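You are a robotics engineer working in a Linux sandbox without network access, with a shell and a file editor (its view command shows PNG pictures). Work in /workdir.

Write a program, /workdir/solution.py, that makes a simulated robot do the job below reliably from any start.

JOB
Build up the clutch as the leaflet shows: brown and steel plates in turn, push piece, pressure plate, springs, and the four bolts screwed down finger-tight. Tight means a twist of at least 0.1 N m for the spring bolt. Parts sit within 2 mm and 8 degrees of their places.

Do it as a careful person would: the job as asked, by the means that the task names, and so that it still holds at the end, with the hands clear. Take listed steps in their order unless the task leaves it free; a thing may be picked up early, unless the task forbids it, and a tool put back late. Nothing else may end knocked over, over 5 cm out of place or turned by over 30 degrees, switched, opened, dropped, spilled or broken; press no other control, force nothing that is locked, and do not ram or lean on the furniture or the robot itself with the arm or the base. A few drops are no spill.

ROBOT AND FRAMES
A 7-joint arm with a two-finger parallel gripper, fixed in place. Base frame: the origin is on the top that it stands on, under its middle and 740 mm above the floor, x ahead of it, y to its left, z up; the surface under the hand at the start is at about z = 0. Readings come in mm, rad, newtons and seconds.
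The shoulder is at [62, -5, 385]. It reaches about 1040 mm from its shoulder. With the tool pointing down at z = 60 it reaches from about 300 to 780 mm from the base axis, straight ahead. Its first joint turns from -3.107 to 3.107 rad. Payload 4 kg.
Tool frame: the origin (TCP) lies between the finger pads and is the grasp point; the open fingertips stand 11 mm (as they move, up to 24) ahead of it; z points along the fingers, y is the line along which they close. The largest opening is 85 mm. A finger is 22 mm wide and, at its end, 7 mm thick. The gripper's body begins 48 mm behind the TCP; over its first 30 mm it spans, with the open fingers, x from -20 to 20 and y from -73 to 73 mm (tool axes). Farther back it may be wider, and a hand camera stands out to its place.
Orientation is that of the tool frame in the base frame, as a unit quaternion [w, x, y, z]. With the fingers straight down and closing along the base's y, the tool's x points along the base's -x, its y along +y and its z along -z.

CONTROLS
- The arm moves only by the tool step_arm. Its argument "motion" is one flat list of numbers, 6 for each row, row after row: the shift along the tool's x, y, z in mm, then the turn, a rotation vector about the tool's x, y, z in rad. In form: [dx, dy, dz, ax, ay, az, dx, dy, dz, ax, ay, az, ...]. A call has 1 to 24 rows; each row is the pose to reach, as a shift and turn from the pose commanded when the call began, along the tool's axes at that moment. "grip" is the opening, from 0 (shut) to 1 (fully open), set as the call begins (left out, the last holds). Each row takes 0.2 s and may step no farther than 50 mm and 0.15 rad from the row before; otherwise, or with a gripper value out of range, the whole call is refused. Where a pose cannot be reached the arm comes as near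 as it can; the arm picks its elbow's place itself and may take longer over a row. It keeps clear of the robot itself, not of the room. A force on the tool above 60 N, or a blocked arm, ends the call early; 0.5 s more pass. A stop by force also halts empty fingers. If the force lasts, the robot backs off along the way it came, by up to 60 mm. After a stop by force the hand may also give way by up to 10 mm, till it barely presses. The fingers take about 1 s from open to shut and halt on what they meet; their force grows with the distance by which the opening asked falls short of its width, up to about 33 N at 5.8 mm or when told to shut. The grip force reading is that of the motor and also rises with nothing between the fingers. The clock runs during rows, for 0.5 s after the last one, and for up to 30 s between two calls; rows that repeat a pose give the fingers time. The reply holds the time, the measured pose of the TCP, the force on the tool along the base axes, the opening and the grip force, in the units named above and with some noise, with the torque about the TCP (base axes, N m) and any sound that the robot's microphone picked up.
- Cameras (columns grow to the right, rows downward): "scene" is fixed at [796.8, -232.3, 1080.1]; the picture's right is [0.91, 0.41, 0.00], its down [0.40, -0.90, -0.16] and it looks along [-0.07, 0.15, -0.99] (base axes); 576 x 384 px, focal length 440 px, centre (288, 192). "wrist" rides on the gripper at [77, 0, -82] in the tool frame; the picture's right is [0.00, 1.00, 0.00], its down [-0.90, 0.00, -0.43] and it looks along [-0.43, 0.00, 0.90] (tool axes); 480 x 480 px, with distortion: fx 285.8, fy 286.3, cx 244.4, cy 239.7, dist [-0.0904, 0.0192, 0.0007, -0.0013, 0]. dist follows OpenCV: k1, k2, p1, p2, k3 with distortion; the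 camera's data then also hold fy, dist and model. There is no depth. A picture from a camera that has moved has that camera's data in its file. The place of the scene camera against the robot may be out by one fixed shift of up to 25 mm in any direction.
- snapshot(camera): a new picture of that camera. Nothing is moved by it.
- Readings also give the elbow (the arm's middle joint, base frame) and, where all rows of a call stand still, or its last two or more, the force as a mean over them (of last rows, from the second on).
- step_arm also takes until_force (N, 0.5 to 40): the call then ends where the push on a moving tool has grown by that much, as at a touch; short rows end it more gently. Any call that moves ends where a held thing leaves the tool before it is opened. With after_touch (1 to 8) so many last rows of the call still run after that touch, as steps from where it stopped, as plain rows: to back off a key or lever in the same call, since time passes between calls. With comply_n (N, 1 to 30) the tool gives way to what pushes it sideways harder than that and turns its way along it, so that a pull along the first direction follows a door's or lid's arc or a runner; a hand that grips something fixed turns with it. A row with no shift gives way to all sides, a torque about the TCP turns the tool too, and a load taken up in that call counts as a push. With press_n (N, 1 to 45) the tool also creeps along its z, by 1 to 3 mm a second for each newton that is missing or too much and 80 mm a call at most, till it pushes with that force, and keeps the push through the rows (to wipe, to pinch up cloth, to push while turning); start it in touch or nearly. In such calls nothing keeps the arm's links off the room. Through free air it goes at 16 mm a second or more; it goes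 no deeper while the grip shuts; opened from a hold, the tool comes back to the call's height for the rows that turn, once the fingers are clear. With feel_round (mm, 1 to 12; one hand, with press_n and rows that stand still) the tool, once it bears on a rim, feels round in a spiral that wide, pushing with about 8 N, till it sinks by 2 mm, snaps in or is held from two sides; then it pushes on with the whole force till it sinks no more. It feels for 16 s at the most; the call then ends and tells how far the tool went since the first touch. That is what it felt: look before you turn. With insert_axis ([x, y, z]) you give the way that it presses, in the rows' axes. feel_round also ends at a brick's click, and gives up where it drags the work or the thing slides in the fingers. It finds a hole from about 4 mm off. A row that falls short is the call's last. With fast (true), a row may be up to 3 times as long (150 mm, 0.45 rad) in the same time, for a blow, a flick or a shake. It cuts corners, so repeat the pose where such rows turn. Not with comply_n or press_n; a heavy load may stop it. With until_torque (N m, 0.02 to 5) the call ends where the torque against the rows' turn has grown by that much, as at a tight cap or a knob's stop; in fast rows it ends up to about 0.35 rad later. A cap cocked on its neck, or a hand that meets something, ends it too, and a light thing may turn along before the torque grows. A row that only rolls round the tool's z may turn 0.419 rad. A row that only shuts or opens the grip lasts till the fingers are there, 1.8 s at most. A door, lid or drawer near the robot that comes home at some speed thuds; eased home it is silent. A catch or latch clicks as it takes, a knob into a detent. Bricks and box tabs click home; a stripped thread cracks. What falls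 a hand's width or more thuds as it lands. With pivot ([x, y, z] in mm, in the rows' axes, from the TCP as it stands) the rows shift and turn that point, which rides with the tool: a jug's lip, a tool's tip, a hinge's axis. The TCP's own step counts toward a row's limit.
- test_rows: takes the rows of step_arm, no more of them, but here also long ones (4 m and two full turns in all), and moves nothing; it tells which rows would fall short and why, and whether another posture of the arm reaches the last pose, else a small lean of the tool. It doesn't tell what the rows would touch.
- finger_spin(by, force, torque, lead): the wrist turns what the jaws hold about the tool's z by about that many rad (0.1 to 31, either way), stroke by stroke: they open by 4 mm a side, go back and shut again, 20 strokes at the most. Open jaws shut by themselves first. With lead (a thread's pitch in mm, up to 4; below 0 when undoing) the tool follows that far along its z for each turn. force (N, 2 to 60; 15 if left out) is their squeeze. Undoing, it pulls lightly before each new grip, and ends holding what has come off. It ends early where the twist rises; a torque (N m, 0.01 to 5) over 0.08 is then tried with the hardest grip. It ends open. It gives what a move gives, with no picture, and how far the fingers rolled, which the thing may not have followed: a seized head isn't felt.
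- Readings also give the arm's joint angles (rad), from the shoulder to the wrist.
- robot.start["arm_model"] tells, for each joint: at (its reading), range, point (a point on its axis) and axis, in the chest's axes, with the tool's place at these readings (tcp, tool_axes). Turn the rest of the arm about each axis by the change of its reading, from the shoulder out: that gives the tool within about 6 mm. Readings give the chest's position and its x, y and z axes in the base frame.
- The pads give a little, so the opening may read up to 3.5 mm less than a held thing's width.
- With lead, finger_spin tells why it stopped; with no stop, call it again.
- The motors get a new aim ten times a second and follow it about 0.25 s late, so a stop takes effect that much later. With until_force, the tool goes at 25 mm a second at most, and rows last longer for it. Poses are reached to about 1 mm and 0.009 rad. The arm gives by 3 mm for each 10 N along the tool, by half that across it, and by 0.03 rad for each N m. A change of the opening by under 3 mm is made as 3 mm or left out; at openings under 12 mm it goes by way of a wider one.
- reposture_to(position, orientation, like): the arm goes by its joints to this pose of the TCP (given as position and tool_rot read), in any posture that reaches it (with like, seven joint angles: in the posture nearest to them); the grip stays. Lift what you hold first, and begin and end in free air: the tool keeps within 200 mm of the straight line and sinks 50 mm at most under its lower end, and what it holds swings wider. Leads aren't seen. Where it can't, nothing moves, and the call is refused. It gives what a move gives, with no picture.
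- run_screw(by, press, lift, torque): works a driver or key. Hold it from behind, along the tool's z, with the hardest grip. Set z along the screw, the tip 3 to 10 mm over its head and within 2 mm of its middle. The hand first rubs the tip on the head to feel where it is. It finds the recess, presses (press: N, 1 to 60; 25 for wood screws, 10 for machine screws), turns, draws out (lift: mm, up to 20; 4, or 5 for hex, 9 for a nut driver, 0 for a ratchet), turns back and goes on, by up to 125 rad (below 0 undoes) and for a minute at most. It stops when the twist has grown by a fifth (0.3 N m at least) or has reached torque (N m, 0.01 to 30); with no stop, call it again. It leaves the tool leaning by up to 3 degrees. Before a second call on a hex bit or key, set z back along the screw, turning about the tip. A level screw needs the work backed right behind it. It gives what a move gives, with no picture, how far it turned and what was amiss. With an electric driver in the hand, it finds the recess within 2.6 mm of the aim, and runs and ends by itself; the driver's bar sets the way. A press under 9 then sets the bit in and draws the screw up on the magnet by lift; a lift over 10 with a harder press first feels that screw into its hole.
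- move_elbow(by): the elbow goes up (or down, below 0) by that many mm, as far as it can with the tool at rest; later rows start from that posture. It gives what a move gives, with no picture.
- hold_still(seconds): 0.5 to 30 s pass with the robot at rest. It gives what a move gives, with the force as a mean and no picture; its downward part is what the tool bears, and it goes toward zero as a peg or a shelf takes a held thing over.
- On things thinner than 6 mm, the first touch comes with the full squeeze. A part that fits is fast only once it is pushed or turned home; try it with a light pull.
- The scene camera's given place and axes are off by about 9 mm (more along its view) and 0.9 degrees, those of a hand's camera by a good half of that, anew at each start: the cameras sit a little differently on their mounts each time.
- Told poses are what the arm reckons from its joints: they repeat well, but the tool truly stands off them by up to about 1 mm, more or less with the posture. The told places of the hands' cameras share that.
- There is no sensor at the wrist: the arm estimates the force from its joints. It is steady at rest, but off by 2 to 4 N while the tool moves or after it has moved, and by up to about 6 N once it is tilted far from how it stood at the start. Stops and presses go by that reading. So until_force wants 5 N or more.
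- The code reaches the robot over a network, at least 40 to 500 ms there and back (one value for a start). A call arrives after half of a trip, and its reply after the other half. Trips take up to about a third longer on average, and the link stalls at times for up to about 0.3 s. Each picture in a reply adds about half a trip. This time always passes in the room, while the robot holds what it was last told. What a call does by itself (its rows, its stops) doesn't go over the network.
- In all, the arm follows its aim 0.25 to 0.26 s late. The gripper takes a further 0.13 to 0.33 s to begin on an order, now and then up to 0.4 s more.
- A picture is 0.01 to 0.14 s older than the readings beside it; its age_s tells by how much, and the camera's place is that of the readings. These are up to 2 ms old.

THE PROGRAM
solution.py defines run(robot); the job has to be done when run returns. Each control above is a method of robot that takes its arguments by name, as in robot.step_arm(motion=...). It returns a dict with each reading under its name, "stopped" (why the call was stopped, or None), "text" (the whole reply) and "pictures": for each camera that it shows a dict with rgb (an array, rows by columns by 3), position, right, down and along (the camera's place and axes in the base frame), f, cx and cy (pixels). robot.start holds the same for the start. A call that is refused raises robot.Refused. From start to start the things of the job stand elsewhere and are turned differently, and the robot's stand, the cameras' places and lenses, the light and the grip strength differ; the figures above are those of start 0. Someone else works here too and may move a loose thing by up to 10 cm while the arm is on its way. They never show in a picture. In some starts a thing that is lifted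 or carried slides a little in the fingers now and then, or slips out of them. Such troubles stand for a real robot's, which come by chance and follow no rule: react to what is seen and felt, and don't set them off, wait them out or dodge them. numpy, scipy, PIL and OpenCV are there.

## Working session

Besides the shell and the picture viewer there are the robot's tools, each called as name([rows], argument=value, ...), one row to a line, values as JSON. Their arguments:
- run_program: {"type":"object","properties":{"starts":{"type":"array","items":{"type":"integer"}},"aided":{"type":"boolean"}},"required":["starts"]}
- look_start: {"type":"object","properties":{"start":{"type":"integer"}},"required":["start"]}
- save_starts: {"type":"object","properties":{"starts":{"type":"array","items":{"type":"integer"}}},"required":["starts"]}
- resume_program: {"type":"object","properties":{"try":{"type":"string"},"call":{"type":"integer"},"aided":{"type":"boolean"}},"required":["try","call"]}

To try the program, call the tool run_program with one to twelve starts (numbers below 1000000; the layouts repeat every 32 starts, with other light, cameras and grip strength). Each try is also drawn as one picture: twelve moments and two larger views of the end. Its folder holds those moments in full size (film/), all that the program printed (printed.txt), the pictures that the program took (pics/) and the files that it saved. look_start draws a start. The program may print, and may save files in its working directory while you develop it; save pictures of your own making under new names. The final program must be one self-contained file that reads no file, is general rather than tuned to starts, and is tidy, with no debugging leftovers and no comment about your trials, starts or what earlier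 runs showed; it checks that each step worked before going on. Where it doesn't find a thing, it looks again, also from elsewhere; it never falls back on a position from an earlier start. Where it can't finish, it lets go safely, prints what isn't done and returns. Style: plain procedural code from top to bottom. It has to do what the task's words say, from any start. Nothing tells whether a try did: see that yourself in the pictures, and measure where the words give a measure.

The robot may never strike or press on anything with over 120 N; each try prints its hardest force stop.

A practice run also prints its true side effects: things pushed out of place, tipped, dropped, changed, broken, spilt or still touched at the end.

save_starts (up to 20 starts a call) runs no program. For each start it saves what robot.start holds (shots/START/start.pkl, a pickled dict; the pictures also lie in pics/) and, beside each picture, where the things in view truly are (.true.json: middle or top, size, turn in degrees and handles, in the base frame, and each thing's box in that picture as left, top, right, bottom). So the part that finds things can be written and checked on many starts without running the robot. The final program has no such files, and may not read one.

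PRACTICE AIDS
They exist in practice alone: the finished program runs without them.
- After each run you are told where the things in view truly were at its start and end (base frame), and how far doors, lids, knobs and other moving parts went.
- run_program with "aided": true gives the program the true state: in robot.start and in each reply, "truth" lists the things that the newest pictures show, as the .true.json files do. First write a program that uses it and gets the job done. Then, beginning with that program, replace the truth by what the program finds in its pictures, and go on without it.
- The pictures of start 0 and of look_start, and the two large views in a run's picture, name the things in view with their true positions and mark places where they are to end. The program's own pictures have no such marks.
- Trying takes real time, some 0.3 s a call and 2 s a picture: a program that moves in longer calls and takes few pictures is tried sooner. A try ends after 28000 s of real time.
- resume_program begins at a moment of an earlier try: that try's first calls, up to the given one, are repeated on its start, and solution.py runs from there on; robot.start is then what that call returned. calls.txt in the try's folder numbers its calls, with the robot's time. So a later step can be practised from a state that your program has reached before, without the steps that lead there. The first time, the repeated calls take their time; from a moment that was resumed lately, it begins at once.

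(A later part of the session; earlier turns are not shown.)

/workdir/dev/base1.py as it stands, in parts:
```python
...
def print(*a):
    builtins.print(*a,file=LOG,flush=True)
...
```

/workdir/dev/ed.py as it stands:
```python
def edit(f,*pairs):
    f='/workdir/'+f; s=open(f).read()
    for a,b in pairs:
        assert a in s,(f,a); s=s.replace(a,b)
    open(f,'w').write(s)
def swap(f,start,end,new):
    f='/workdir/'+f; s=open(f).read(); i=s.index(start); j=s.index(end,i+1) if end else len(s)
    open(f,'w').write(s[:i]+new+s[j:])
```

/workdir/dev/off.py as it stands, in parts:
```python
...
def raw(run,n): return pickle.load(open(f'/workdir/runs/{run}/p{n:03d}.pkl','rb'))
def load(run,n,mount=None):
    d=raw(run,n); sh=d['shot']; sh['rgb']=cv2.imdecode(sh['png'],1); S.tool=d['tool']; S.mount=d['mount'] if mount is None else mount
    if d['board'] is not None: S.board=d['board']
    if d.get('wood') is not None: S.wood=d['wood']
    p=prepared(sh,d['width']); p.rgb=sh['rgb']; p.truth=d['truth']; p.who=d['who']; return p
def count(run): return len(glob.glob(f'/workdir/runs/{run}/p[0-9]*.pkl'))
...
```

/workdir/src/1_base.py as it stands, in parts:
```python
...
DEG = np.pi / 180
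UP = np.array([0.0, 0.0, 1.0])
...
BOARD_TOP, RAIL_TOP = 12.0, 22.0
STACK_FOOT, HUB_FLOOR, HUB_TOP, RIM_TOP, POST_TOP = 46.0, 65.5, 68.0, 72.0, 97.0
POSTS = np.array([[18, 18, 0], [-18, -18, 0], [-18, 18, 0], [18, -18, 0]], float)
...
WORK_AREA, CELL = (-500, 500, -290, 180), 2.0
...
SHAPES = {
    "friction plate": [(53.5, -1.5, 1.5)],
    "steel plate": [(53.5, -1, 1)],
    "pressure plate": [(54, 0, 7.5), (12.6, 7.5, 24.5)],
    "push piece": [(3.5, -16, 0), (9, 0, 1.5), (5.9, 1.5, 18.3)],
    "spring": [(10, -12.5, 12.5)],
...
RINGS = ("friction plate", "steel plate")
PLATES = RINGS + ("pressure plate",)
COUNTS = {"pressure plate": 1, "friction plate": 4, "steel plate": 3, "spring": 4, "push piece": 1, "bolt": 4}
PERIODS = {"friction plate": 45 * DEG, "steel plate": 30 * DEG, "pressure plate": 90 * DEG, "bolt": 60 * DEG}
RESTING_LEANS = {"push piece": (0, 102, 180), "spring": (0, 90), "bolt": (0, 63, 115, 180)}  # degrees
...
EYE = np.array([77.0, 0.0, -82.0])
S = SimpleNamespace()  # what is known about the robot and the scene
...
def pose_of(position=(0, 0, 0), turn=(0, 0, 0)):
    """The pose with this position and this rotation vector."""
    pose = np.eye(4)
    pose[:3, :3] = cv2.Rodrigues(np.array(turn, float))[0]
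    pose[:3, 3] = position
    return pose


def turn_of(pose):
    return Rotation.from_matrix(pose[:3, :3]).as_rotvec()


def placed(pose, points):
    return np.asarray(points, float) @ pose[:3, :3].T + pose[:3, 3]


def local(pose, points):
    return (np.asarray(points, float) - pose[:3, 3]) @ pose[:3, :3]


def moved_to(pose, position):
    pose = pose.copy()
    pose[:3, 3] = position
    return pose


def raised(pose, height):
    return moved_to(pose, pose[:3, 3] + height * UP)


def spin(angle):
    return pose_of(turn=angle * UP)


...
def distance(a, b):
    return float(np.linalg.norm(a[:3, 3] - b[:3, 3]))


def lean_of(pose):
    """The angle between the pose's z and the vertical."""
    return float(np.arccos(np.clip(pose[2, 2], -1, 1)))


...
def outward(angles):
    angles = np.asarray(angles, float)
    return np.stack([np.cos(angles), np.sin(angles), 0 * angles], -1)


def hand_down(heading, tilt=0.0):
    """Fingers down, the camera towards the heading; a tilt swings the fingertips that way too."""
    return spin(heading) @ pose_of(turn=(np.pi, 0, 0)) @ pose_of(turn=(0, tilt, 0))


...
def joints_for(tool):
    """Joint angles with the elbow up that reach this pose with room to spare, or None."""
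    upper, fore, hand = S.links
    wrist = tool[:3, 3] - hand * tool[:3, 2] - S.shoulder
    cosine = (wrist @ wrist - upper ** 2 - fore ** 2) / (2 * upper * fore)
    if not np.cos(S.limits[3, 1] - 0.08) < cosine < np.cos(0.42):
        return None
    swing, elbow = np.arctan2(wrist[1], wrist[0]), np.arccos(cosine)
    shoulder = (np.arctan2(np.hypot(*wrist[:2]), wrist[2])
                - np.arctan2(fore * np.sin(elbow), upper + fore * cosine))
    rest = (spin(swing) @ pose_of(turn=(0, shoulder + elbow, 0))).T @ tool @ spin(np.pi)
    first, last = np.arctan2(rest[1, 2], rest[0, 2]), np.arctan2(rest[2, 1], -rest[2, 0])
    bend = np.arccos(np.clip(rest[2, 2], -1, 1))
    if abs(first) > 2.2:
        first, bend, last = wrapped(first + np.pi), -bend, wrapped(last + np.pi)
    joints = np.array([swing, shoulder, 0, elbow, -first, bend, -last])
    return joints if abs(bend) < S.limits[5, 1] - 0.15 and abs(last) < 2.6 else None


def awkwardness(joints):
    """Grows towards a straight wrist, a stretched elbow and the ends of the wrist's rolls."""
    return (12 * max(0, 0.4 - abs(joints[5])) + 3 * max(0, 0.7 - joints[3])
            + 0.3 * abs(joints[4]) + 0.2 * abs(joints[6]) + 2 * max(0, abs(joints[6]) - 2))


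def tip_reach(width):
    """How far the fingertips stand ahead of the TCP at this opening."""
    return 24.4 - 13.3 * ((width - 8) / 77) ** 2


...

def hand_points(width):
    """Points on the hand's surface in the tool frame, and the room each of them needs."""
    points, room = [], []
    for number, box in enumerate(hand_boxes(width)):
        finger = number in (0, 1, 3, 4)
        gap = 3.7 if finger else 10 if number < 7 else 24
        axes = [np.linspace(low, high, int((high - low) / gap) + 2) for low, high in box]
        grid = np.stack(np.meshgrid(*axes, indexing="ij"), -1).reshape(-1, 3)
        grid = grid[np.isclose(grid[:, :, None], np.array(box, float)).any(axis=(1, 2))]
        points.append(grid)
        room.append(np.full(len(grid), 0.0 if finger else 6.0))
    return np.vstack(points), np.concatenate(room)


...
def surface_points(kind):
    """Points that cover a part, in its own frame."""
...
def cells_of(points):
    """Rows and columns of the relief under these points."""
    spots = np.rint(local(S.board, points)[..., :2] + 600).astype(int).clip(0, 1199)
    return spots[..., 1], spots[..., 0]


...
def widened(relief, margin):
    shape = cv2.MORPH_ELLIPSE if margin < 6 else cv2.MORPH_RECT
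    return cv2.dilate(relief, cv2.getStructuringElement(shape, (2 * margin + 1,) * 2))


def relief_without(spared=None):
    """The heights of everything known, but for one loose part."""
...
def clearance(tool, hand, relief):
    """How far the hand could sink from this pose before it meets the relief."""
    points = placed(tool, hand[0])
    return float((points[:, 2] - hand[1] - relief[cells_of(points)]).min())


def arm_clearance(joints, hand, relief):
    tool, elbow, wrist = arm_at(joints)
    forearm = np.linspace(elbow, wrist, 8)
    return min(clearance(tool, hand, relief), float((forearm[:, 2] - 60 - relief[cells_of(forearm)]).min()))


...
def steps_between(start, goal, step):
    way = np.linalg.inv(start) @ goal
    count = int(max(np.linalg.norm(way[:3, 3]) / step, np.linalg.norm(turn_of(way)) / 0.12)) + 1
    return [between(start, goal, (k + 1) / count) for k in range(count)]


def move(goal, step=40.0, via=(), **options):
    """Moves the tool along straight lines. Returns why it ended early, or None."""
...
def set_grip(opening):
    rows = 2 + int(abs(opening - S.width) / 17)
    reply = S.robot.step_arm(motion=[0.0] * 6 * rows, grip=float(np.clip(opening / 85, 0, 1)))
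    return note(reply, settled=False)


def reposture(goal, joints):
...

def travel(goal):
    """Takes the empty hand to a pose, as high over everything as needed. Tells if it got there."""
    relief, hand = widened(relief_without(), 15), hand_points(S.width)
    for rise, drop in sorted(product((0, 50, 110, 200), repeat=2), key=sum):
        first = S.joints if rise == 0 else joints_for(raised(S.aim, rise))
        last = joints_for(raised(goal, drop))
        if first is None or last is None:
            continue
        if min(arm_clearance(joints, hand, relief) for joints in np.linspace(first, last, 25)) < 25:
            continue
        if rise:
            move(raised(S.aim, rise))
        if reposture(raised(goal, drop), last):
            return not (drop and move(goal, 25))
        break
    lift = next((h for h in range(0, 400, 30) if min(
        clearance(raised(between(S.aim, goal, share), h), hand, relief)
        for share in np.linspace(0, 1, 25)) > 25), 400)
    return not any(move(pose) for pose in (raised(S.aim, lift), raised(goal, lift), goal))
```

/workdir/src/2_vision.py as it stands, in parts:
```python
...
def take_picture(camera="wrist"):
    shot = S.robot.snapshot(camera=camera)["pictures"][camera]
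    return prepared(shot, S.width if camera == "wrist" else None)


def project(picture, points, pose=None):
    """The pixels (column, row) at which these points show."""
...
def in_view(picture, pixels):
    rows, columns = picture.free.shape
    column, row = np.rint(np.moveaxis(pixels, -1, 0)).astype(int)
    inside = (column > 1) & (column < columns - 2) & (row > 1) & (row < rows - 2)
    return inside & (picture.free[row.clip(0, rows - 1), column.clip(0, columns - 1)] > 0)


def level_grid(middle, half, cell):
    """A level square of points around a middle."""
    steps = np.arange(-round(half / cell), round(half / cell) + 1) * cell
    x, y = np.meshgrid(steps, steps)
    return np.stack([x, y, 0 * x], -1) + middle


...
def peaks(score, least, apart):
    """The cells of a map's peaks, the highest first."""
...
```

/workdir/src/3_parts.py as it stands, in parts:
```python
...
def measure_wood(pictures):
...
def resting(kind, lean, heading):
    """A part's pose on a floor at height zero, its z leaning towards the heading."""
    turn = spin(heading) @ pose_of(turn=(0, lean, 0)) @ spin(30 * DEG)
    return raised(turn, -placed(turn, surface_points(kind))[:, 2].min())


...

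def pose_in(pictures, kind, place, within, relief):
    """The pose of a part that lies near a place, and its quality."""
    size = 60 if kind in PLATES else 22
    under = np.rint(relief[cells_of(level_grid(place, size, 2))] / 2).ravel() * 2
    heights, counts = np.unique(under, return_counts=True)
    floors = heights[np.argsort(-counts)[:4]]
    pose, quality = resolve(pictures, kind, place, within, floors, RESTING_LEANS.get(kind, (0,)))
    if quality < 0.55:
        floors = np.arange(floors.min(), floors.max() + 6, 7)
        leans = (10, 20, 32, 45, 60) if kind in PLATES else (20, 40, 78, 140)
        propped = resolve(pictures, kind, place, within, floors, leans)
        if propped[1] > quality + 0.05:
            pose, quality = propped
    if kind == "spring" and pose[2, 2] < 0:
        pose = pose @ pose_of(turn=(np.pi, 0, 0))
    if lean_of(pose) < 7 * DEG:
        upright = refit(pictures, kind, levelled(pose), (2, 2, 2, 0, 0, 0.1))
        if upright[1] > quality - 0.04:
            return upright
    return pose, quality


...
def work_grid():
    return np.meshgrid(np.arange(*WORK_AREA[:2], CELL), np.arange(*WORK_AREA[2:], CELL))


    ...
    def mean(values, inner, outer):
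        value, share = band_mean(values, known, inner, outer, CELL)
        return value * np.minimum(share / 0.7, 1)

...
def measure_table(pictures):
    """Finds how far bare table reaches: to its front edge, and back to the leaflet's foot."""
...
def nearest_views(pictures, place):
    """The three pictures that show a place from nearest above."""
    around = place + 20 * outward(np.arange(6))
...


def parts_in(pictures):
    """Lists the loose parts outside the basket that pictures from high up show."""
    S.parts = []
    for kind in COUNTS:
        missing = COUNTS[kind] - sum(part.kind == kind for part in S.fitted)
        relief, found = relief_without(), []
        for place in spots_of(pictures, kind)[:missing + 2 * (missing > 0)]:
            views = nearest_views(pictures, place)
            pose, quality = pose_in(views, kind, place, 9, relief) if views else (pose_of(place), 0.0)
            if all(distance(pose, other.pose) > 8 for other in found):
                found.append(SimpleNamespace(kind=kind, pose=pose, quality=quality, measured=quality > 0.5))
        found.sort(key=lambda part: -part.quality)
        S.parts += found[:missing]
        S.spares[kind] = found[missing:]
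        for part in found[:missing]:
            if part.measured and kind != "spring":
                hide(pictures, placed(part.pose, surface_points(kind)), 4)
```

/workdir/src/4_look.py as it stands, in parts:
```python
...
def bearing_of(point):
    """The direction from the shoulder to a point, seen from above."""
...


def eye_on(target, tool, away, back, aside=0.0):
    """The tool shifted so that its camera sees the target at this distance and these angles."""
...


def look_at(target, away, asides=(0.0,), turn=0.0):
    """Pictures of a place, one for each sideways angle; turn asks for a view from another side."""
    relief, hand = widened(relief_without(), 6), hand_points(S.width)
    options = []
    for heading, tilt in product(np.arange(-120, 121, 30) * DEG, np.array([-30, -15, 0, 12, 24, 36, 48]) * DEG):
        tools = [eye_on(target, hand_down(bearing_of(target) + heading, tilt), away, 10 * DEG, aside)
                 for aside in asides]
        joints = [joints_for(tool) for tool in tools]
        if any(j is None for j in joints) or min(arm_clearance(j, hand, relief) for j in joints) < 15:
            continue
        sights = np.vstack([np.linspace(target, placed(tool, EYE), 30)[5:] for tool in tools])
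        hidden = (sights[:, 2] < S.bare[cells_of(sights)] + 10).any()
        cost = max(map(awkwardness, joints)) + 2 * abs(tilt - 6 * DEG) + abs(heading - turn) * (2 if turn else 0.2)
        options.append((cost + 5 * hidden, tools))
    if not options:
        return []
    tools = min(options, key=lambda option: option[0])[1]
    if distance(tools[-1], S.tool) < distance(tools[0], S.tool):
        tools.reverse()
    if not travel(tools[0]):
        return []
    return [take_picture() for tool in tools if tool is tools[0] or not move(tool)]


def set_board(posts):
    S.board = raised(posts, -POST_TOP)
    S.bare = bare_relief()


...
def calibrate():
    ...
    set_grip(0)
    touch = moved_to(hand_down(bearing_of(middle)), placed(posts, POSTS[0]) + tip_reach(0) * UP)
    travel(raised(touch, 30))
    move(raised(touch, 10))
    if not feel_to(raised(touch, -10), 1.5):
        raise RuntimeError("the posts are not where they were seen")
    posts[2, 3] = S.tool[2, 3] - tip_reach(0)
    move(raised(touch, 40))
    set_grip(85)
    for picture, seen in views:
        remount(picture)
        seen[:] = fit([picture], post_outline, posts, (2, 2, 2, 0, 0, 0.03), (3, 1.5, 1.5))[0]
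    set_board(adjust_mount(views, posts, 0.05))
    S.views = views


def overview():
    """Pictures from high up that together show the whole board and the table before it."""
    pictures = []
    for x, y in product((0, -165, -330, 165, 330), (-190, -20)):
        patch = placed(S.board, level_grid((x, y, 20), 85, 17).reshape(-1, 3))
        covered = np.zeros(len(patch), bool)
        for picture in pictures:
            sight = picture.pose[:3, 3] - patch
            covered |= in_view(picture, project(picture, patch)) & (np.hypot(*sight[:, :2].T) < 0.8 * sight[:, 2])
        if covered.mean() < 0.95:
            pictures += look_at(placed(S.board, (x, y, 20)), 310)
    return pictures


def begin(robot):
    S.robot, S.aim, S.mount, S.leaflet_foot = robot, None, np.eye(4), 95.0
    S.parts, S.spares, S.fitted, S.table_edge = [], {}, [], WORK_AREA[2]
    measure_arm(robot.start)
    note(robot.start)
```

```bash
cd /workdir; python3 - <<'E'
exec(open('dev/ed.py').read())
swap('src/4_look.py','def look_at(','def set_board(','''def look_at(target, away, angles=((10, 0),), turn=0.0):
    """Pictures of a place, one for each pair of viewing angles; turn asks for another side."""
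    relief, hand = widened(relief_without(), 6), hand_points(85)
    walls, options = widened(S.bare, 12), []
    for heading, tilt in product(np.arange(-120, 121, 30) * DEG, np.array([-30, -15, 0, 12, 24, 36, 48]) * DEG):
        tools = [eye_on(target, hand_down(bearing_of(target) + heading, tilt), away, back * DEG, aside * DEG)
                 for back, aside in angles]
        joints = [joints_for(tool) for tool in tools]
        if any(j is None for j in joints) or min(arm_clearance(j, hand, relief) for j in joints) < 15:
            continue
        sights = np.array([np.linspace(target, placed(tool, EYE), 30)[4:] for tool in tools])
        hidden = (sights[..., 2] < walls[cells_of(sights)]).any(1).sum()
        cost = max(map(awkwardness, joints)) + 2 * abs(tilt - 6 * DEG) + abs(heading - turn) * (2 if turn else 0.2)
        options.append((cost + 2 * hidden, tools))
    if not options:
        return []
    tools = min(options, key=lambda option: option[0])[1]
    if distance(tools[-1], S.tool) < distance(tools[0], S.tool):
        tools.reverse()
    if not travel(tools[0], 85):
        return []
    return [take_picture() for tool in tools if tool is tools[0] or not move(tool)]


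''')
swap('src/4_look.py','def overview(','def begin(','''def survey(turn=0.0):
    """Looks over the whole board from high up and lists the loose parts anew."""
    pictures = []
    for x, y in product((0, -165, -330, 165, 330), (-190, -20)):
        patch = placed(S.board, level_grid((x, y, 20), 85, 17).reshape(-1, 3))
        covered = np.zeros(len(patch), bool)
        for picture in pictures:
            sight = picture.pose[:3, 3] - patch
            covered |= in_view(picture, project(picture, patch)) & (np.hypot(*sight[:, :2].T) < 0.8 * sight[:, 2])
        if covered.mean() < 0.95:
            pictures += look_at(placed(S.board, (x, y, 20)), 310, turn=turn)
    if S.wood is None:
        measure_wood(pictures)
        measure_table(pictures)
    parts_in(pictures)


def examine(part, seat, within=9.0, turn=0.0):
    """Measures a part from close by. Tells whether it is about where it was thought to be."""
    place, relief = part.pose[:3, 3], relief_without(part)
    if part.kind in PLATES:
        pictures = look_at(place, 215, ((10, -13), (10, 13)), turn)
    else:
        pictures = look_at(place, 165, ((0, -22), (30, 0), (0, 22)), turn)
    if not pictures:
        return False
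    floors = floors_near(part.kind, place, relief)
    if np.linalg.norm((place - seat[:3, 3])[:2]) < 15:
        floors.append(seat[2, 3] - resting(part.kind, 0, 0)[2, 3])
    pose, part.quality = pose_in(pictures, part.kind, place, within, floors)
    part.measured = part.quality > 0.45
    if part.measured:
        part.pose = pose
    return part.measured


''')
edit('src/4_look.py',("    S.views = views\n",""),("    set_grip(85)\n",""),("S.parts, S.spares, S.fitted, S.table_edge = [], {}, [], WORK_AREA[2]","S.parts, S.spares, S.fitted, S.table_edge, S.wood = [], {}, [], WORK_AREA[2], None"))
edit('src/3_parts.py',('''def pose_in(pictures, kind, place, within, relief):
    """The pose of a part that lies near a place, and its quality."""
    size = 60 if kind in PLATES else 22
    under = np.rint(relief[cells_of(level_grid(place, size, 2))] / 2).ravel() * 2
    heights, counts = np.unique(under, return_counts=True)
    floors = heights[np.argsort(-counts)[:4]]
''','''def floors_near(kind, place, relief):
    """The commonest heights on which a part may rest near a place."""
    under = relief[cells_of(level_grid(place, 60 if kind in PLATES else 22, 2))]
    heights, counts = np.unique(2 * np.rint(under / 2), return_counts=True)
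    return list(heights[np.argsort(-counts)[:4]])


def pose_in(pictures, kind, place, within, floors):
    """The pose of a part that lies near a place, and its quality."""
'''),("np.arange(floors.min(), floors.max() + 6, 7)","np.arange(min(floors), max(floors) + 6, 7)"),
("pose_in(views, kind, place, 9, relief) if views else (pose_of(place), 0.0)","pose_in(views, kind, place, 9, floors_near(kind, place, relief))"),
("            views = nearest_views(pictures, place)\n","            views = nearest_views(pictures, place)\n            if not views:\n                continue\n"))
swap('src/1_base.py','def travel(',None,'''def travel(goal, opening=None):
    """Takes the empty hand to a pose, as high over everything as needed. Tells if it got there."""
    opening = S.width if opening is None else opening
    relief, hand = widened(relief_without(), 15), hand_points(max(opening, S.width))
    if opening > S.width + 3:
        move(raised(S.aim, max(0, 15 - clearance(S.aim, hand, relief))))
        set_grip(opening)
    for rise, drop in sorted(product((0, 50, 110, 200), repeat=2), key=sum):
        first = S.joints if rise == 0 else joints_for(raised(S.aim, rise))
        last = joints_for(raised(goal, drop))
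        if first is None or last is None:
            continue
        if min(arm_clearance(joints, hand, relief) for joints in np.linspace(first, last, 25)) < 25:
            continue
        if rise:
            move(raised(S.aim, rise))
        if reposture(raised(goal, drop), last):
            if opening < S.width - 3:
                set_grip(opening)
            return not (drop and move(goal, 25))
        break
    set_grip(opening)
    return not move(goal, via=route(S.aim, goal, hand, relief, 25))


def route(start, goal, body, relief, margin):
    """Poses between two poses that rise once and sink once, and keep a body over the relief."""
    poses = [start, *steps_between(start, goal, 20)]
    least = np.array([pose[2, 3] + margin - clearance(pose, body, relief) for pose in poses])
    least[[0, -1]] = np.maximum(least[[0, -1]], (start[2, 3], goal[2, 3]))
    heights = np.minimum(np.maximum.accumulate(least), np.maximum.accumulate(least[::-1])[::-1])
    return [moved_to(pose, (*pose[:2, 3], height)) for pose, height in zip(poses, heights)]


''')
edit('src/1_base.py',('''def hand_points(width):
    """Points on the hand's surface in the tool frame, and the room each of them needs."""
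''','''@cache
def hand_points(width):
    """Points on the hand's surface in the tool frame, and the room each of them needs."""
'''),
("PERIODS = {",'''# Where the pads hold a solid part: level on its axis, width, wanted contact below, lowest fingertip.
HOLDS = {"pressure plate": (18.5, 25.5, 6, 9.5), "push piece": (14.5, 11.7, 3.5, 3.5),
         "spring": (7, 19.5, 4.5, -10), "bolt": (7, 13, 4, 3)}
RIM_HOLDS = {"push piece": (0.8, 18), "bolt": (0.8, 20.6)}
RING_HOLDS = {"friction plate": (51.2, 21), "steel plate": (45, 17.3)}  # radius, width
# How far above its seat a part may be let go, guided by the basket.
FREE_FALL = {"friction plate": 40, "steel plate": 40, "pressure plate": 21, "push piece": 10, "spring": 10, "bolt": 0}
PERIODS = {'''))
E
cat > src/5_plan.py <<'E'
# ---------------------------------------------------------------- choosing how to take and put a part

def pad_on(point, heading, tilt, across, depth, width):
    """The tool with this point between its pads, so far off their middle and so far from their tips."""
    return moved_to(hand_down(heading, tilt), point) @ pose_of((-across, 0, depth - tip_reach(width)))


def ring_grips(kind):
    """Pinches across a ring's band, with the line that the pads touch centred on a tab or a gap."""
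    radius, width = RING_HOLDS[kind]
    for tilt, below in product(np.array([0.01, 10, 20, 30, 42, 50]) * DEG, (9, 6.5, 4, 2, 0.5)):
        across = min(0, below / (2 * np.sin(tilt)) - 11)
        depth = (below - (across + 11) * np.sin(tilt)) / np.cos(tilt)
        cost = 1.5 * tilt + 0.1 * abs(below - 6.5 - 7 * tilt) + 2 / below
        for angle, side in product(np.arange(0, 6.2, PERIODS[kind]), (1, -1)):
            yield cost, pad_on(radius * outward(angle), angle + side * np.pi / 2, tilt, across, depth, width), width, True


def solid_grips(part):
    """Grips across a part's axis: on its top end, or else on its rim to turn it over."""
    down = -part.pose[2, :3]
    headings = np.arctan2(down[1], down[0]) + np.arange(0, 360, 15 if abs(down[2]) > 0.9 else 180) * DEG
    level, width, wanted, lowest = HOLDS[part.kind]
    for across, depth in product((-7, -3.5, 0, 3.5, 7), (2.5, 4.2, 6.5)):
        for tilt in np.array([0.01, 10, 20, 30, 40, 50, 62]) * DEG:
            contact = min(depth / np.cos(tilt), (11 + across) / np.sin(tilt))
            if level - depth * np.cos(tilt) - (11 + across) * np.sin(tilt) > lowest - 0.3:
                cost = 2.5 * tilt + 0.4 * abs(wanted - contact) + 0.06 * abs(across + 11 * np.sin(tilt))
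                yield from ((cost, pad_on(level * UP, heading, tilt, across, depth, width), width, True)
                            for heading in headings)
        if part.kind in RIM_HOLDS and lean_of(part.pose) > 45 * DEG:
            rim_level, rim_width = RIM_HOLDS[part.kind]
            for slant, heading in product(np.arange(0, 60, 10) * DEG, headings):
                cost = 1 + 2 * slant + 0.08 * abs(across) + 1.5 / depth
                tilt = lean_of(part.pose) - slant
                yield cost, pad_on(rim_level * UP, heading, tilt, across, depth, rim_width), rim_width, False


def way_out(tool):
    """The direction along the pads that is nearest to straight up."""
    way = UP - tool[2, 1] * tool[:3, 1]
    return way / np.linalg.norm(way)


def backed_off(tool, by):
    return moved_to(tool, tool[:3, 3] + by * way_out(tool))


def viewpoint(tool):
    """Where the hand waits before a grip, with the part in sight of its camera."""
    return backed_off(tool @ pose_of((0, 0, -32)), 14)


def picks_of(part, reliefs, count):
    """The best few ways to grip a part where it lies. reliefs: with a narrow and a wide margin."""
    grips = ring_grips(part.kind) if part.kind in RINGS else solid_grips(part)
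    picks = []
    for cost, grip, width, final in sorted(grips, key=lambda option: option[0]):
        if len(picks) >= count and cost > picks[count - 1].cost:
            break
        for turned in (grip, grip @ spin(np.pi)):
            tool, hand = part.pose @ turned, hand_points(width + SLACK)
            joints = joints_for(tool) if abs(tool[2, 1]) < 0.8 else None
            if joints is None or min(clearance(tool, hand, reliefs[0]), clearance(tool, hand_points(width), reliefs[0])) < 0.7:
                continue
            if joints_for(viewpoint(tool)) is None or clearance(viewpoint(tool), hand, reliefs[1]) < 2:
                continue
            tight = clearance(tool, hand, reliefs[1]) < 0.7
            picks.append(SimpleNamespace(cost=cost + awkwardness(joints) + 0.7 * tight + 2 * abs(tool[2, 1]),
                                         grip=turned, width=width, final=final))
            picks.sort(key=lambda pick: pick.cost)
    return picks[:count]


def with_part(kind, grip, width):
    """Points of the hand and of the part in it, in the tool frame, and the room that they need."""
    points, room = hand_points(width)
    held = local(grip, surface_points(kind)[::5])
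    return np.vstack([points, held]), np.r_[room, np.zeros(len(held))]


def turns_of(kind, grip):
    """The turns of a held part about its axis that leave it looking the same, squared to the hand."""
    if kind in PLATES:
        return [spin(angle) for angle in np.arange(0, 6.2, PERIODS[kind])]
    return [spin(angle + np.arctan2(grip[0, 1], grip[1, 1])) for angle in np.arange(0, 6.2, 15 * DEG)]


def followable(poses):
    """Whether the arm can pass through these poses without a leap of its joints."""
    joints = [joints_for(pose) for pose in poses]
    return all(j is not None for j in joints) and abs(np.diff(joints, axis=0)).max() < 0.5


def best_put(kind, grip, width, start, goals, reliefs):
    """The best way to bring a held part to one of these goals (pose, cost, free fall), or None."""
    puts, hand = [], hand_points(width + 5)
    for goal, cost, fall in goals:
        turns = turns_of(kind, grip)
        for turn in turns if lean_of(goal) < 0.01 else (turns[0], turns[12]):
            tool = goal @ turn @ grip
            joints = joints_for(tool)
            rise = np.inf if joints is None else max(0, 0.7 - clearance(tool, hand, reliefs[0]))
            if rise <= fall:
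                swing = np.linalg.norm(turn_of(start.T @ tool))
                tight = clearance(raised(tool, rise), hand, reliefs[1]) < 0.7
                puts.append(SimpleNamespace(cost=cost + awkwardness(joints) + 0.06 * rise + 0.25 * swing + 0.4 * tight,
                                            pose=raised(goal @ turn, rise), goal=goal))
    body = with_part(kind, grip, width)
    for put in sorted(puts, key=lambda put: put.cost)[:6]:
        put.route = route(start, put.pose @ grip, body, reliefs[2], 12)
        if followable([start, *put.route, put.pose @ grip]):
            return put
    return None


def free_spots(relief):
    """A few places on the board with room all round, within easy reach."""
    x, y = work_grid()
    grid = placed(S.board, np.dstack([x, y, 0 * x + BOARD_TOP]))
    room = CELL * cv2.distanceTransform((abs(relief[cells_of(grid)] - grid[..., 2]) < 1).astype(np.uint8), cv2.DIST_L2, 5)
    reach = np.linalg.norm((grid - S.shoulder)[..., :2], axis=2)
    return [grid[cell] for cell in peaks((np.minimum(room, 45) - abs(reach - 500) / 25) * (room > 25), 5, 45)[:4]]


def rests_for(part, reliefs):
    """Goals on the board from which a part is easier to fit than from where it lies."""
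    if part.kind in PLATES:
        spots = [placed(S.board, (x, y, RAIL_TOP)) for x in (-330, -180, 180, 330) for y in (-148, 8)]
        poses = [S.board @ moved_to(np.eye(4), local(S.board, spot) - SHAPES[part.kind][0][1] * UP) for spot in spots
                 if reliefs[0][cells_of(level_grid(spot, 64, 2))].max() < spot[2] + 1]
    else:
        leans = [lean * DEG for lean in RESTING_LEANS[part.kind] if lean * DEG < lean_of(part.pose) + 0.2]
        poses = [pose_of(spot) @ resting(part.kind, lean, heading) @ spin(-30 * DEG)
                 for spot in free_spots(reliefs[0]) for lean in leans
                 for heading in np.arange(0, 360, 30 if lean else 360) * DEG]
    goals = []
    for pose in poses:
        picks = picks_of(SimpleNamespace(kind=part.kind, pose=pose), reliefs, 1)
        if picks:
            goals.append((pose, 0.5 * picks[0].cost + 1.5 * lean_of(pose) ** 2 + 2 * (not picks[0].final), 0.0))
    return goals


def reliefs_without(part):
    """The relief with a narrow margin, a wide one, and one to carry things by."""
    relief = relief_without(part)
    return [widened(relief, margin) for margin in (2, 5, 14)]


def plan_for(part, seat):
    """How to grip a part so as to bring it to its seat, or else to a better rest. None if it can't be."""
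    reliefs = reliefs_without(part)
    for direct in (True, False):
        picks = [pick for pick in picks_of(part, reliefs, 25 if direct else 150) if pick.final or not direct]
        if not picks:
            continue
        goals = [(seat, 0.0, FREE_FALL[part.kind])] if direct else rests_for(part, reliefs)
        best = None
        for pick in picks:
            if best is not None and pick.cost + min(goal[1] for goal in goals) > best.total:
                break
            put = best_put(part.kind, pick.grip, pick.width, backed_off(part.pose @ pick.grip, 20), goals, reliefs)
            if put is not None and (best is None or pick.cost + put.cost < best.total):
                best = SimpleNamespace(**vars(pick), total=pick.cost + put.cost, goals=goals, direct=direct, put=put)
        if best is not None:
            return best
    return None


E
python3 - <<'E'
exec(open('/workdir/dev/ed.py').read())
edit('src/1_base.py',("# How far above its seat","SLACK = 8.0  # how much wider than a part the fingers open\n# How far above its seat"))
E
cat > /tmp/t.py <<'E'
exec(open('/workdir/dev/off.py').read())
print(S.limits.T)
def seats():
    z=STACK_FOOT; o=[]
    for k in range(7):
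        kind=RINGS[k%2]; h=SHAPES[kind][0][2]; o.append((kind,(0,0,z+h))); z+=2*h
    o+=[('push piece',(0,0,HUB_FLOOR)),('pressure plate',(0,0,HUB_FLOOR))]+[('spring',p+85.5*UP) for p in POSTS]+[('bolt',p+106*UP) for p in POSTS]
    return o
for run in sys.argv[1:]:
    P=[load(run,n) for n in range(count(run)) if 'overview' in raw(run,n)['who']]; S.fitted=[]; measure_wood(P); measure_table(P); parts_in(P); print(run)
    for kind,pos in seats():
        seat=S.board@pose_of(pos); part=[p for p in S.parts if p.kind==kind][0]
        for it in range(4):
            t0=time.time(); pl=plan_for(part,seat)
            s=f' {kind[:6]} {local(S.board,part.pose[:3,3]).round().astype(int)} L{lean_of(part.pose)/DEG:.0f} {time.time()-t0:.1f}s'
            if pl is None: print(s,'NONE'); break
            a=part.pose@pl.grip; b=pl.put.pose@pl.grip
            print(s,f'cost {pl.cost:.1f}+{pl.put.cost:.1f} w{pl.width} tilt {180-lean_of(a)/DEG:.0f}->{180-lean_of(b)/DEG:.0f} q',joints_for(a)[4:].round(1),joints_for(b)[4:].round(1),'z',pl.put.pose[2,3].round(1))
            if pl.direct: break
            part.pose=pl.put.pose
        S.parts=[p for p in S.parts if p is not part]; part.pose=seat; part.measured=True; S.fitted.append(part)
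E
cp /tmp/t.py dev/t_plan.py; export OMP_NUM_THREADS=1; python3 /tmp/t.py 015_start15 > /tmp/o1 & python3 /tmp/t.py 014_start16; wait; cat /tmp/o1
```

```text
[[-3.05 -2.2  -3.05  0.03 -3.05 -2.04 -3.05]
 [ 3.05  2.2   3.05  2.53  3.05  2.04  3.05]]
014_start16
 fricti [-179 -148   25] L0 0.2s cost 0.5+2.8 w21 tilt 0->0 q [0.  1.  0.8] [0.  0.4 0.8] z 78.6
 steel  [331   9  24] L0 0.2s cost 1.1+2.9 w17.3 tilt 20->20 q [0.  0.6 0. ] [0.3 0.9 0.5] z 87.4
 fricti [-329 -148   25] L0 0.2s cost 2.1+2.9 w21 tilt 20->20 q [ 0.1  0.8 -0.4] [-0.8  0.4  1.9] z 77.8
 steel  [ 331 -147   24] L0 0.3s cost 1.1+2.2 w17.3 tilt 10->10 q [0.  0.7 0. ] [0.2 0.8 0.7] z 81.4
 fricti [-178    8   26] L0 0.2s cost 1.3+1.7 w21 tilt 10->10 q [0.1 1.2 0.7] [0.2 0.8 0.7] z 74.2
 steel  [ 181 -147   24] L0 0.3s cost 1.2+1.9 w17.3 tilt 10->10 q [0.1 0.7 0.3] [0.2 0.7 0.6] z 81.4
 fricti [-328    8   26] L0 0.2s cost 1.1+1.7 w21 tilt 10->10 q [-0.2  1.  -1.9] [-0.1  0.7 -0.4] z 75.7
 push p [ -60 -101   30] L0 0.9s cost 0.3+0.2 w11.7 tilt 0->0 q [0.  0.8 0. ] [0.  0.8 0.1] z 27.7
 push p [-104  -66   28] L0 1.0s cost 0.3+0.2 w11.7 tilt 0->0 q [0.  0.8 0.1] [0.  0.8 0.1] z 27.7
 push p [-104  -66   28] L0 0.9s cost 0.3+0.2 w11.7 tilt 0->0 q [0.  0.8 0.1] [0.  0.8 0.1] z 27.7
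 push p [-104  -66   28] L0 1.0s cost 0.3+0.2 w11.7 tilt 0->0 q [0.  0.8 0.1] [0.  0.8 0.1] z 27.7
 pressu [181   8  23] L0 0.3s cost 0.8+1.3 w25.5 tilt 10->10 q [-0.1  0.4 -0.1] [0.  0.9 0.1] z 86.2
 spring [ -75 -151   26] L0 0.2s cost 0.2+0.2 w19.5 tilt 0->0 q [-0.   0.9 -0.2] [-0.   0.5 -0.2] z 87.3
 spring [  82 -163   27] L0 0.2s cost 0.1+0.2 w19.5 tilt 0->0 q [-0.   0.6  0. ] [-0.   0.6  0.3] z 87.3
 spring [ -24 -151   26] L0 0.3s cost 0.3+0.4 w19.5 tilt 0->0 q [-0.   0.8 -0.8] [-0.   0.6 -0.6] z 89.3
 spring [  82 -102   26] L0 0.3s cost 0.2+0.5 w19.5 tilt 0->0 q [0.  0.5 0.4] [0.  0.6 0.8] z 89.3
 bolt [  39 -249   16] L0 0.1s cost 0.1+0.0 w13 tilt 0->0 q [-0.   0.9 -0.1] [0.  0.6 0.1] z 105.7
 bolt [ 148 -246   15] L0 0.1s cost 0.1+0.1 w13 tilt 0->0 q [-0.   0.7 -0.1] [0.  0.7 0.3] z 105.7
 bolt [-127 -206   26] L176 16.2s cost 1.4+17.5 w20.6 tilt 6->4 q [0.1 0.9 0. ] [-0.   0.6  0. ] z 22.1
 bolt [ -60 -108   22] L180 15.9s cost 1.2+17.4 w20.6 tilt 0->0 q [-0.   0.7  0. ] [-0.   0.7  0. ] z 22.1
 bolt [ -60 -108   22] L180 15.7s cost 1.2+17.4 w20.6 tilt 0->0 q [-0.   0.7  0. ] [-0.   0.7  0. ] z 22.1
 bolt [ -60 -108   22] L180 16.2s cost 1.2+17.4 w20.6 tilt 0->0 q [-0.   0.7  0. ] [-0.   0.7  0. ] z 22.1
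 bolt [  90 -241   12] L110 2.6s cost 2.4+6.5 w20.6 tilt 10->37 q [0.1 1.1 0.4] [ 0.7  1.1 -2.3] z 21.0
 bolt [ -60 -108   21] L63 2.2s cost 1.8+2.8 w20.6 tilt 0->63 q [ 0.   0.7 -1.5] [ 0.7  1.8 -2.5] z 26.2
 bolt [  62 -106   26] L0 0.1s cost 0.1+0.0 w13 tilt 0->0 q [0.  0.5 0. ] [0.  0.6 0. ] z 105.7
[[-3.05 -2.2  -3.05  0.03 -3.05 -2.04 -3.05]
 [ 3.05  2.2   3.05  2.53  3.05  2.04  3.05]]
015_start15
 fricti [-180    8   25] L0 0.2s cost 1.6+2.1 w21 tilt 0->0 q [-0.   0.4 -0.7] [-0.   0.9 -0.3] z 74.1
 steel  [ 330 -147   24] L0 0.1s cost 6.9+3.7 w17.3 tilt 42->42 q [ 0.1  0.4 -0.2] [-0.8  1.2  2.1] z 81.2
 fricti [-330    8   25] L0 0.2s cost 1.3+2.3 w21 tilt 20->20 q [0.6 0.5 0.3] [0.3 1.3 1.1] z 77.8
 steel  [ 180 -147   24] L0 0.2s cost 2.3+2.3 w17.3 tilt 10->10 q [0.2 1.3 1.6] [0.2 0.9 1.1] z 81.4
 fricti [-180 -148   25] L0 0.2s cost 0.6+2.0 w21 tilt 0->0 q [0.  0.4 1.7] [0.  1.  1.4] z 78.6
 steel  [330   9  23] L0 0.1s cost 7.5+4.0 w17.3 tilt 50->50 q [-1.1  0.5  1.4] [-1.   1.1  2.5] z 85.1
 fricti [-330 -148   25] L0 0.2s cost 2.3+1.4 w21 tilt 20->20 q [0.3 0.5 0.1] [-0.   1.6 -0.1] z 74.4
 push p [ -56 -103   30] L0 1.0s cost 0.3+0.2 w11.7 tilt 0->0 q [0.  0.6 0.1] [-0.  1. -0.] z 27.7
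 push p [  62 -106   28] L0 1.0s cost 0.3+0.2 w11.7 tilt 0->0 q [-0.   1.  -0.1] [-0.  1. -0.] z 27.7
 push p [  62 -106   28] L0 1.0s cost 0.3+0.1 w11.7 tilt 0->0 q [-0.  1. -0.] [-0.  1. -0.] z 27.7
 push p [  62 -106   28] L0 1.0s cost 0.3+0.1 w11.7 tilt 0->0 q [-0.  1. -0.] [-0.  1. -0.] z 27.7
 pressu [180   9  23] L0 0.2s cost 1.8+1.6 w25.5 tilt 20->20 q [ 0.3  0.9 -0.9] [ 0.5  0.5 -1.2] z 85.0
 spring [  91 -167   26] L0 0.3s cost 0.2+0.2 w19.5 tilt 0->0 q [-0.   1.1  0.6] [-0.   1.   0.3] z 87.3
 spring [ -25 -152   26] L0 0.3s cost 0.2+0.3 w19.5 tilt 0->0 q [0.  0.7 0.4] [0.  0.9 0.4] z 87.3
 spring [ -75 -152   26] L0 0.3s cost 0.1+0.3 w19.5 tilt 0->0 q [0.  0.6 0. ] [-0.   0.9 -0.2] z 89.3
 spring [  25 -152   26] L0 0.3s cost 0.1+0.3 w19.5 tilt 0->0 q [0.  0.9 0. ] [-0.   1.  -0.2] z 89.3
 bolt [   0 -245   15] L0 0.2s cost 0.3+0.2 w13 tilt 0->0 q [0.  0.8 1.3] [0.  1.  0.8] z 105.7
 bolt [-206 -247   16] L0 0.2s cost 1.2+0.1 w13 tilt 10->10 q [0.1 0.6 0.2] [-0.   1.2 -0.1] z 105.7
 bolt [ -85 -262   11] L113 7.0s cost 2.3+5.4 w20.6 tilt 20->30 q [-0.4  0.9 -0.7] [ 0.9  0.7 -1.9] z 21.0
 bolt [  56 -138   21] L63 2.8s cost 2.0+0.8 w20.6 tilt 0->63 q [-0.  1. -1.] [ 0.8 -1.4  0.4] z 26.2
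 bolt [-98 -76  26] L0 0.1s cost 0.1+0.1 w13 tilt 0->0 q [-0.   0.5 -0.2] [-0.   0.9 -0.2] z 105.7
 bolt [  60 -205   29] L0 0.1s cost 0.1+0.1 w13 tilt 0->0 q [0. 1. 0.] [-0.   1.  -0.2] z 105.7
```

```bash
cd /workdir; python3 - <<'E'
exec(open('/workdir/dev/ed.py').read())
swap('src/5_plan.py','def ring_grips(','def way_out(','''def ring_grips(kind):
    """Pinches across a ring's band, with the line that the pads touch centred on a tab or a gap.

    Yields a cost, the tool's poses in the part's frame, the width, and whether the grip can fit the part.
    """
    radius, width = RING_HOLDS[kind]
    for tilt, below, side in product(np.array([0.01, 10, 20, 30, 42, 50]) * DEG, (9, 6.5, 4, 2, 0.5), (1, -1)):
        across = min(0, below / (2 * np.sin(tilt)) - 11)
        depth = (below - (across + 11) * np.sin(tilt)) / np.cos(tilt)
        grip = pad_on((radius, 0, 0), side * np.pi / 2, tilt, across, depth, width)
        cost = 1.5 * tilt + 0.15 * abs(below - 6.5 - 7 * tilt) + 2 / below
        yield cost, [turn @ grip for turn in turns_of(kind, grip)], width, True


def solid_grips(part):
    """Grips across a part's axis: on its top end, or else on its rim to turn it over."""
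    down = -part.pose[2, :3]
    turns = [spin(np.arctan2(down[1], down[0]) + angle * DEG) for angle in range(0, 360, 15 if abs(down[2]) > 0.9 else 180)]
    level, width, wanted, lowest = HOLDS[part.kind]
    for across, depth in product((-7, -3.5, 0, 3.5), (2.5, 4.2, 6.5)):
        for tilt in np.array([0.01, 10, 20, 30, 40, 50, 62]) * DEG:
            contact = min(depth / np.cos(tilt), (11 + across) / np.sin(tilt))
            if level - depth * np.cos(tilt) - (11 + across) * np.sin(tilt) > lowest - 0.3:
                grip = pad_on(level * UP, 0, tilt, across, depth, width)
                cost = 2.5 * tilt + 0.4 * abs(wanted - contact) + 0.06 * abs(across + 11 * np.sin(tilt))
                yield cost, [turn @ grip for turn in turns], width, True
        if part.kind in RIM_HOLDS and lean_of(part.pose) > 45 * DEG:
            rim_level, rim_width = RIM_HOLDS[part.kind]
            for slant in np.arange(0, 60, 12) * DEG:
                grip = pad_on(rim_level * UP, 0, lean_of(part.pose) - slant, across, depth, rim_width)
                yield 1.5 * slant + 0.08 * abs(across) + 3 / depth, [turn @ grip for turn in turns], rim_width, False


''')
swap('src/5_plan.py','def picks_of(','def with_part(','''def crowding(tool, width, reliefs):
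    """Grows as the hand comes nearer to things beside it; endless if it would touch them."""
    for cost, relief in zip((np.inf, 1.2, 0.4), reliefs):
        if clearance(tool, hand_points(width), relief) < 0.7:
            return cost
    return 0.0


def picks_of(part, reliefs, final_only):
    """Ways to grip a part where it lies, the plainest grips first."""
    grips = ring_grips(part.kind) if part.kind in RINGS else solid_grips(part)
    for plainness, poses, width, final in sorted(grips, key=lambda grip: grip[0]):
        for flip in (0, np.pi) if final or not final_only else ():
            options = []
            for grip in poses @ spin(flip):
                tool = part.pose @ grip
                joints = joints_for(tool) if abs(tool[2, 1]) < 0.8 else None
                if joints is not None:
                    options.append((awkwardness(joints) + 2 * abs(tool[2, 1]), grip, tool))
            best = (np.inf, None)
            for cost, grip, tool in sorted(options, key=lambda option: option[0]):
                if cost < best[0] and clearance(tool, hand_points(width), reliefs[0]) > 0.7:
                    cost += crowding(tool, width + SLACK, reliefs)
                    waiting = viewpoint(tool)
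                    if cost < best[0] and joints_for(waiting) is not None and crowding(waiting, width + SLACK, reliefs) == 0:
                        best = (cost, grip)
            if best[1] is not None:
                yield SimpleNamespace(plainness=plainness, cost=plainness + best[0], grip=best[1], width=width)


''')
swap('src/5_plan.py','def best_put(','def free_spots(','''def best_put(kind, grip, width, start, goals, reliefs):
    """The best way to bring a held part to one of these goals (pose, cost, free fall), or None."""
    puts, turns = [], turns_of(kind, grip)
    for goal, cost, fall in goals:
        for turn in turns if lean_of(goal) < 0.01 else turns[::12]:
            tool = goal @ turn @ grip
            joints = joints_for(tool)
            rise = np.inf if joints is None else max(0, 0.8 - clearance(tool, hand_points(width + 4), reliefs[0]))
            if rise <= fall:
                swing = np.linalg.norm(turn_of(start.T @ tool))
                effort = awkwardness(joints) + 0.08 * rise + 0.25 * swing + 0.5 * crowding(raised(tool, rise), width + 4, reliefs)
                puts.append(SimpleNamespace(cost=cost + effort, pose=raised(goal @ turn, rise)))
    body = with_part(kind, grip, width)
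    for put in sorted(puts, key=lambda put: put.cost)[:6]:
        put.route = route(start, put.pose @ grip, body, reliefs[3], 12)
        if followable([start, *put.route, put.pose @ grip]):
            return put
    return None


''')
swap('src/5_plan.py','    goals = []\n    for pose in poses',None,'''    goals = []
    for pose in poses:
        rested = SimpleNamespace(kind=part.kind, pose=pose)
        for final in (True, False)[int(lean_of(pose) > 105 * DEG):]:
            pick = next(picks_of(rested, reliefs, final), None)
            if pick is not None:
                goals.append((pose, 0.5 * pick.cost + 1.2 * lean_of(pose) ** 2 + 3 * (not final), 0.0))
                break
    return sorted(goals, key=lambda goal: goal[1])


def reliefs_without(part):
    """The relief with growing margins; the widest is to carry things by."""
    relief = relief_without(part)
    return [widened(relief, margin) for margin in (1, 3, 5, 14)]


def plan_for(part, seat):
    """How to grip a part so as to bring it to its seat, or else to a better rest. None if it can't be."""
    reliefs = reliefs_without(part)
    for direct in (True, False):
        goals = [(seat, 0.0, FREE_FALL[part.kind])] if direct else rests_for(part, reliefs)
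        best, tried = None, 0
        for pick in picks_of(part, reliefs, direct) if goals else ():
            tried += best is not None
            if best is not None and (tried > 40 or pick.plainness + goals[0][1] > best.total):
                break
            put = best_put(part.kind, pick.grip, pick.width, backed_off(part.pose @ pick.grip, 20), goals, reliefs)
            if put is not None and (best is None or pick.cost + put.cost < best.total):
                best = SimpleNamespace(**vars(pick), total=pick.cost + put.cost, goals=goals, direct=direct, put=put)
        if best is not None:
            return best
    return None


''')
edit('src/1_base.py',("abs(last) < 2.6 else None","abs(last) < 2.8 else None"))
E
export OMP_NUM_THREADS=1; python3 /tmp/t.py 015_start15 > /tmp/o1 & python3 /tmp/t.py 014_start16 | tail -n +3; wait; tail -n +3 /tmp/o1
```

```text
014_start16
 fricti [-179 -148   25] L0 0.2s cost 0.5+3.3 w21 tilt 0->0 q [0.  1.  0.8] [0.  0.4 0.8] z 74.8
 steel  [331   9  24] L0 0.3s cost 1.8+2.9 w17.3 tilt 20->20 q [0.  0.6 0. ] [0.3 0.9 0.5] z 76.4
 fricti [-329 -148   25] L0 0.3s cost 2.5+3.3 w21 tilt 20->20 q [ 0.1  0.8 -0.4] [-0.8  0.4  1.9] z 73.8
 steel  [ 331 -147   24] L0 0.4s cost 1.3+2.7 w17.3 tilt 10->10 q [0.  0.7 0. ] [0.2 0.8 0.7] z 78.2
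 fricti [-178    8   26] L0 0.2s cost 1.7+1.9 w21 tilt 0->0 q [0.  0.8 0.1] [-0.   0.5 -0.6] z 70.3
 steel  [ 181 -147   24] L0 0.4s cost 1.4+2.3 w17.3 tilt 10->10 q [0.1 0.7 0.3] [0.2 0.7 0.6] z 78.2
 fricti [-328    8   26] L0 0.3s cost 1.2+2.1 w21 tilt 10->10 q [-0.2  1.  -1.9] [-0.1  0.7 -0.4] z 74.8
 push p [ -60 -101   30] L0 0.2s cost 0.3+0.9 w11.7 tilt 0->0 q [0.  0.8 0. ] [-0.   0.5 -0.7] z 65.2
 pressu [181   8  23] L0 0.2s cost 1.0+1.7 w25.5 tilt 10->10 q [0.  0.4 0. ] [0.1 0.9 0.3] z 85.8
 spring [ -75 -151   26] L0 0.1s cost 0.1+0.2 w19.5 tilt 0->0 q [0.  0.9 0.1] [0.  0.5 0.1] z 85.2
 spring [  82 -163   27] L0 0.1s cost 0.1+0.3 w19.5 tilt 0->0 q [0.  0.6 0. ] [0.  0.6 0.3] z 87.5
 spring [ -24 -151   26] L0 0.1s cost 0.1+0.4 w19.5 tilt 0->0 q [-0.   0.8 -0.1] [0.  0.6 0.1] z 87.5
 spring [  82 -102   26] L0 0.1s cost 0.1+0.4 w19.5 tilt 0->0 q [-0.   0.5 -0.1] [0.  0.6 0. ] z 87.5
 bolt [  39 -249   16] L0 0.0s cost 0.1+0.1 w13 tilt 0->0 q [0.  0.9 0.1] [0.  0.6 0.4] z 105.7
 bolt [ 148 -246   15] L0 0.0s cost 0.1+0.1 w13 tilt 0->0 q [-0.   0.7 -0.1] [0.  0.7 0.3] z 105.7
 bolt [-127 -206   26] L176 2.3s cost 1.9+8.8 w20.6 tilt 31->37 q [ 0.8  0.7 -1.8] [-0.1  1.7 -0.1] z 22.8
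 bolt [  62 -106   23] L115 1.0s cost 0.5+8.1 w20.6 tilt 0->0 q [ 0.   0.5 -0.2] [0.  0.7 0. ] z 22.8
 bolt [ -58 -108   23] L115 1.2s cost 2.4+3.7 w20.6 tilt 12->40 q [-0.   0.3  0. ] [-0.4  1.3 -0.3] z 21.0
 bolt [148 -76  21] L63 1.9s cost 1.6+3.9 w20.6 tilt 0->0 q [-0.   0.3 -0.8] [-0.   0.5 -1.7] z 21.0
 bolt [  90 -241   12] L110 1.3s cost 3.6+3.7 w20.6 tilt 12->35 q [ 0.1  1.2 -2.7] [-0.3  1.2 -0.3] z 21.0
 bolt [148 -76  21] L63 1.9s cost 1.6+3.9 w20.6 tilt 0->0 q [-0.   0.3 -0.8] [-0.   0.5 -1.7] z 21.0
 bolt [  62 -106   21] L63 0.0s cost 3.7+0.5 w13 tilt 63->0 q [ 0.8  1.6 -2.6] [ 0.   0.6 -0.5] z 105.7
015_start15
 fricti [-180    8   25] L0 0.2s cost 1.8+2.6 w21 tilt 0->0 q [-0.   0.4 -0.7] [-0.   0.9 -0.3] z 70.3
 steel  [ 330 -147   24] L0 0.1s cost 7.5+4.4 w17.3 tilt 42->42 q [ 0.1  0.4 -0.2] [-0.8  1.2  2.1] z 78.8
 fricti [-330    8   25] L0 0.3s cost 1.4+2.9 w21 tilt 20->20 q [0.6 0.5 0.3] [0.3 1.3 1.1] z 76.3
 steel  [ 180 -147   24] L0 0.1s cost 2.5+2.8 w17.3 tilt 10->10 q [0.2 1.3 1.6] [0.2 0.9 1.1] z 78.2
 fricti [-180 -148   25] L0 0.2s cost 0.6+2.3 w21 tilt 0->0 q [0.  0.4 1.7] [0.  1.  1.4] z 74.8
 steel  [330   9  23] L0 0.1s cost 8.1+4.5 w17.3 tilt 50->50 q [-1.1  0.5  1.4] [-1.   1.1  2.5] z 83.0
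 fricti [-330 -148   25] L0 0.2s cost 2.6+1.9 w21 tilt 20->20 q [-0.1  0.4 -0. ] [-0.   1.6 -0.1] z 74.5
 push p [ -56 -103   30] L0 0.1s cost 0.3+0.7 w11.7 tilt 0->0 q [0.  0.6 0.1] [-0.   0.9 -0.2] z 65.2
 pressu [180   9  23] L0 0.2s cost 2.3+1.7 w25.5 tilt 10->10 q [ 0.   1.1 -0.1] [ 0.   0.6 -0.2] z 85.4
 spring [  91 -167   26] L0 0.1s cost 0.1+0.2 w19.5 tilt 0->0 q [0.  1.1 0.1] [-0.   1.  -0.2] z 87.5
 spring [ -25 -152   26] L0 0.1s cost 0.1+0.2 w19.5 tilt 0->0 q [-0.   0.7  0.1] [ 0.   0.9 -0.2] z 87.5
 spring [ -75 -152   26] L0 0.1s cost 0.1+0.4 w19.5 tilt 0->0 q [0.  0.6 0. ] [-0.   0.9 -0.2] z 89.5
 spring [  25 -152   26] L0 0.1s cost 0.1+0.4 w19.5 tilt 0->0 q [0.  0.9 0. ] [-0.   1.  -0.2] z 89.5
 bolt [   0 -245   15] L0 0.1s cost 0.3+0.3 w13 tilt 0->0 q [-0.   0.8 -1. ] [-0.   1.  -1.3] z 105.7
 bolt [-206 -247   16] L0 0.2s cost 1.1+0.1 w13 tilt 10->10 q [-0.   0.6 -0. ] [-0.1  1.2 -0.4] z 105.7
 bolt [ -85 -262   11] L113 1.6s cost 2.4+4.1 w20.6 tilt 12->38 q [-0.3  0.8  2.3] [1.4 0.7 0.1] z 21.0
 bolt [-184  -64   21] L63 0.0s cost 4.0+0.5 w13 tilt 63->0 q [-0.6  1.6  2.8] [-0.   0.9  0. ] z 105.7
 bolt [  60 -205   29] L0 0.0s cost 0.1+0.1 w13 tilt 0->0 q [0. 1. 0.] [-0.   1.  -0.2] z 105.7
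```

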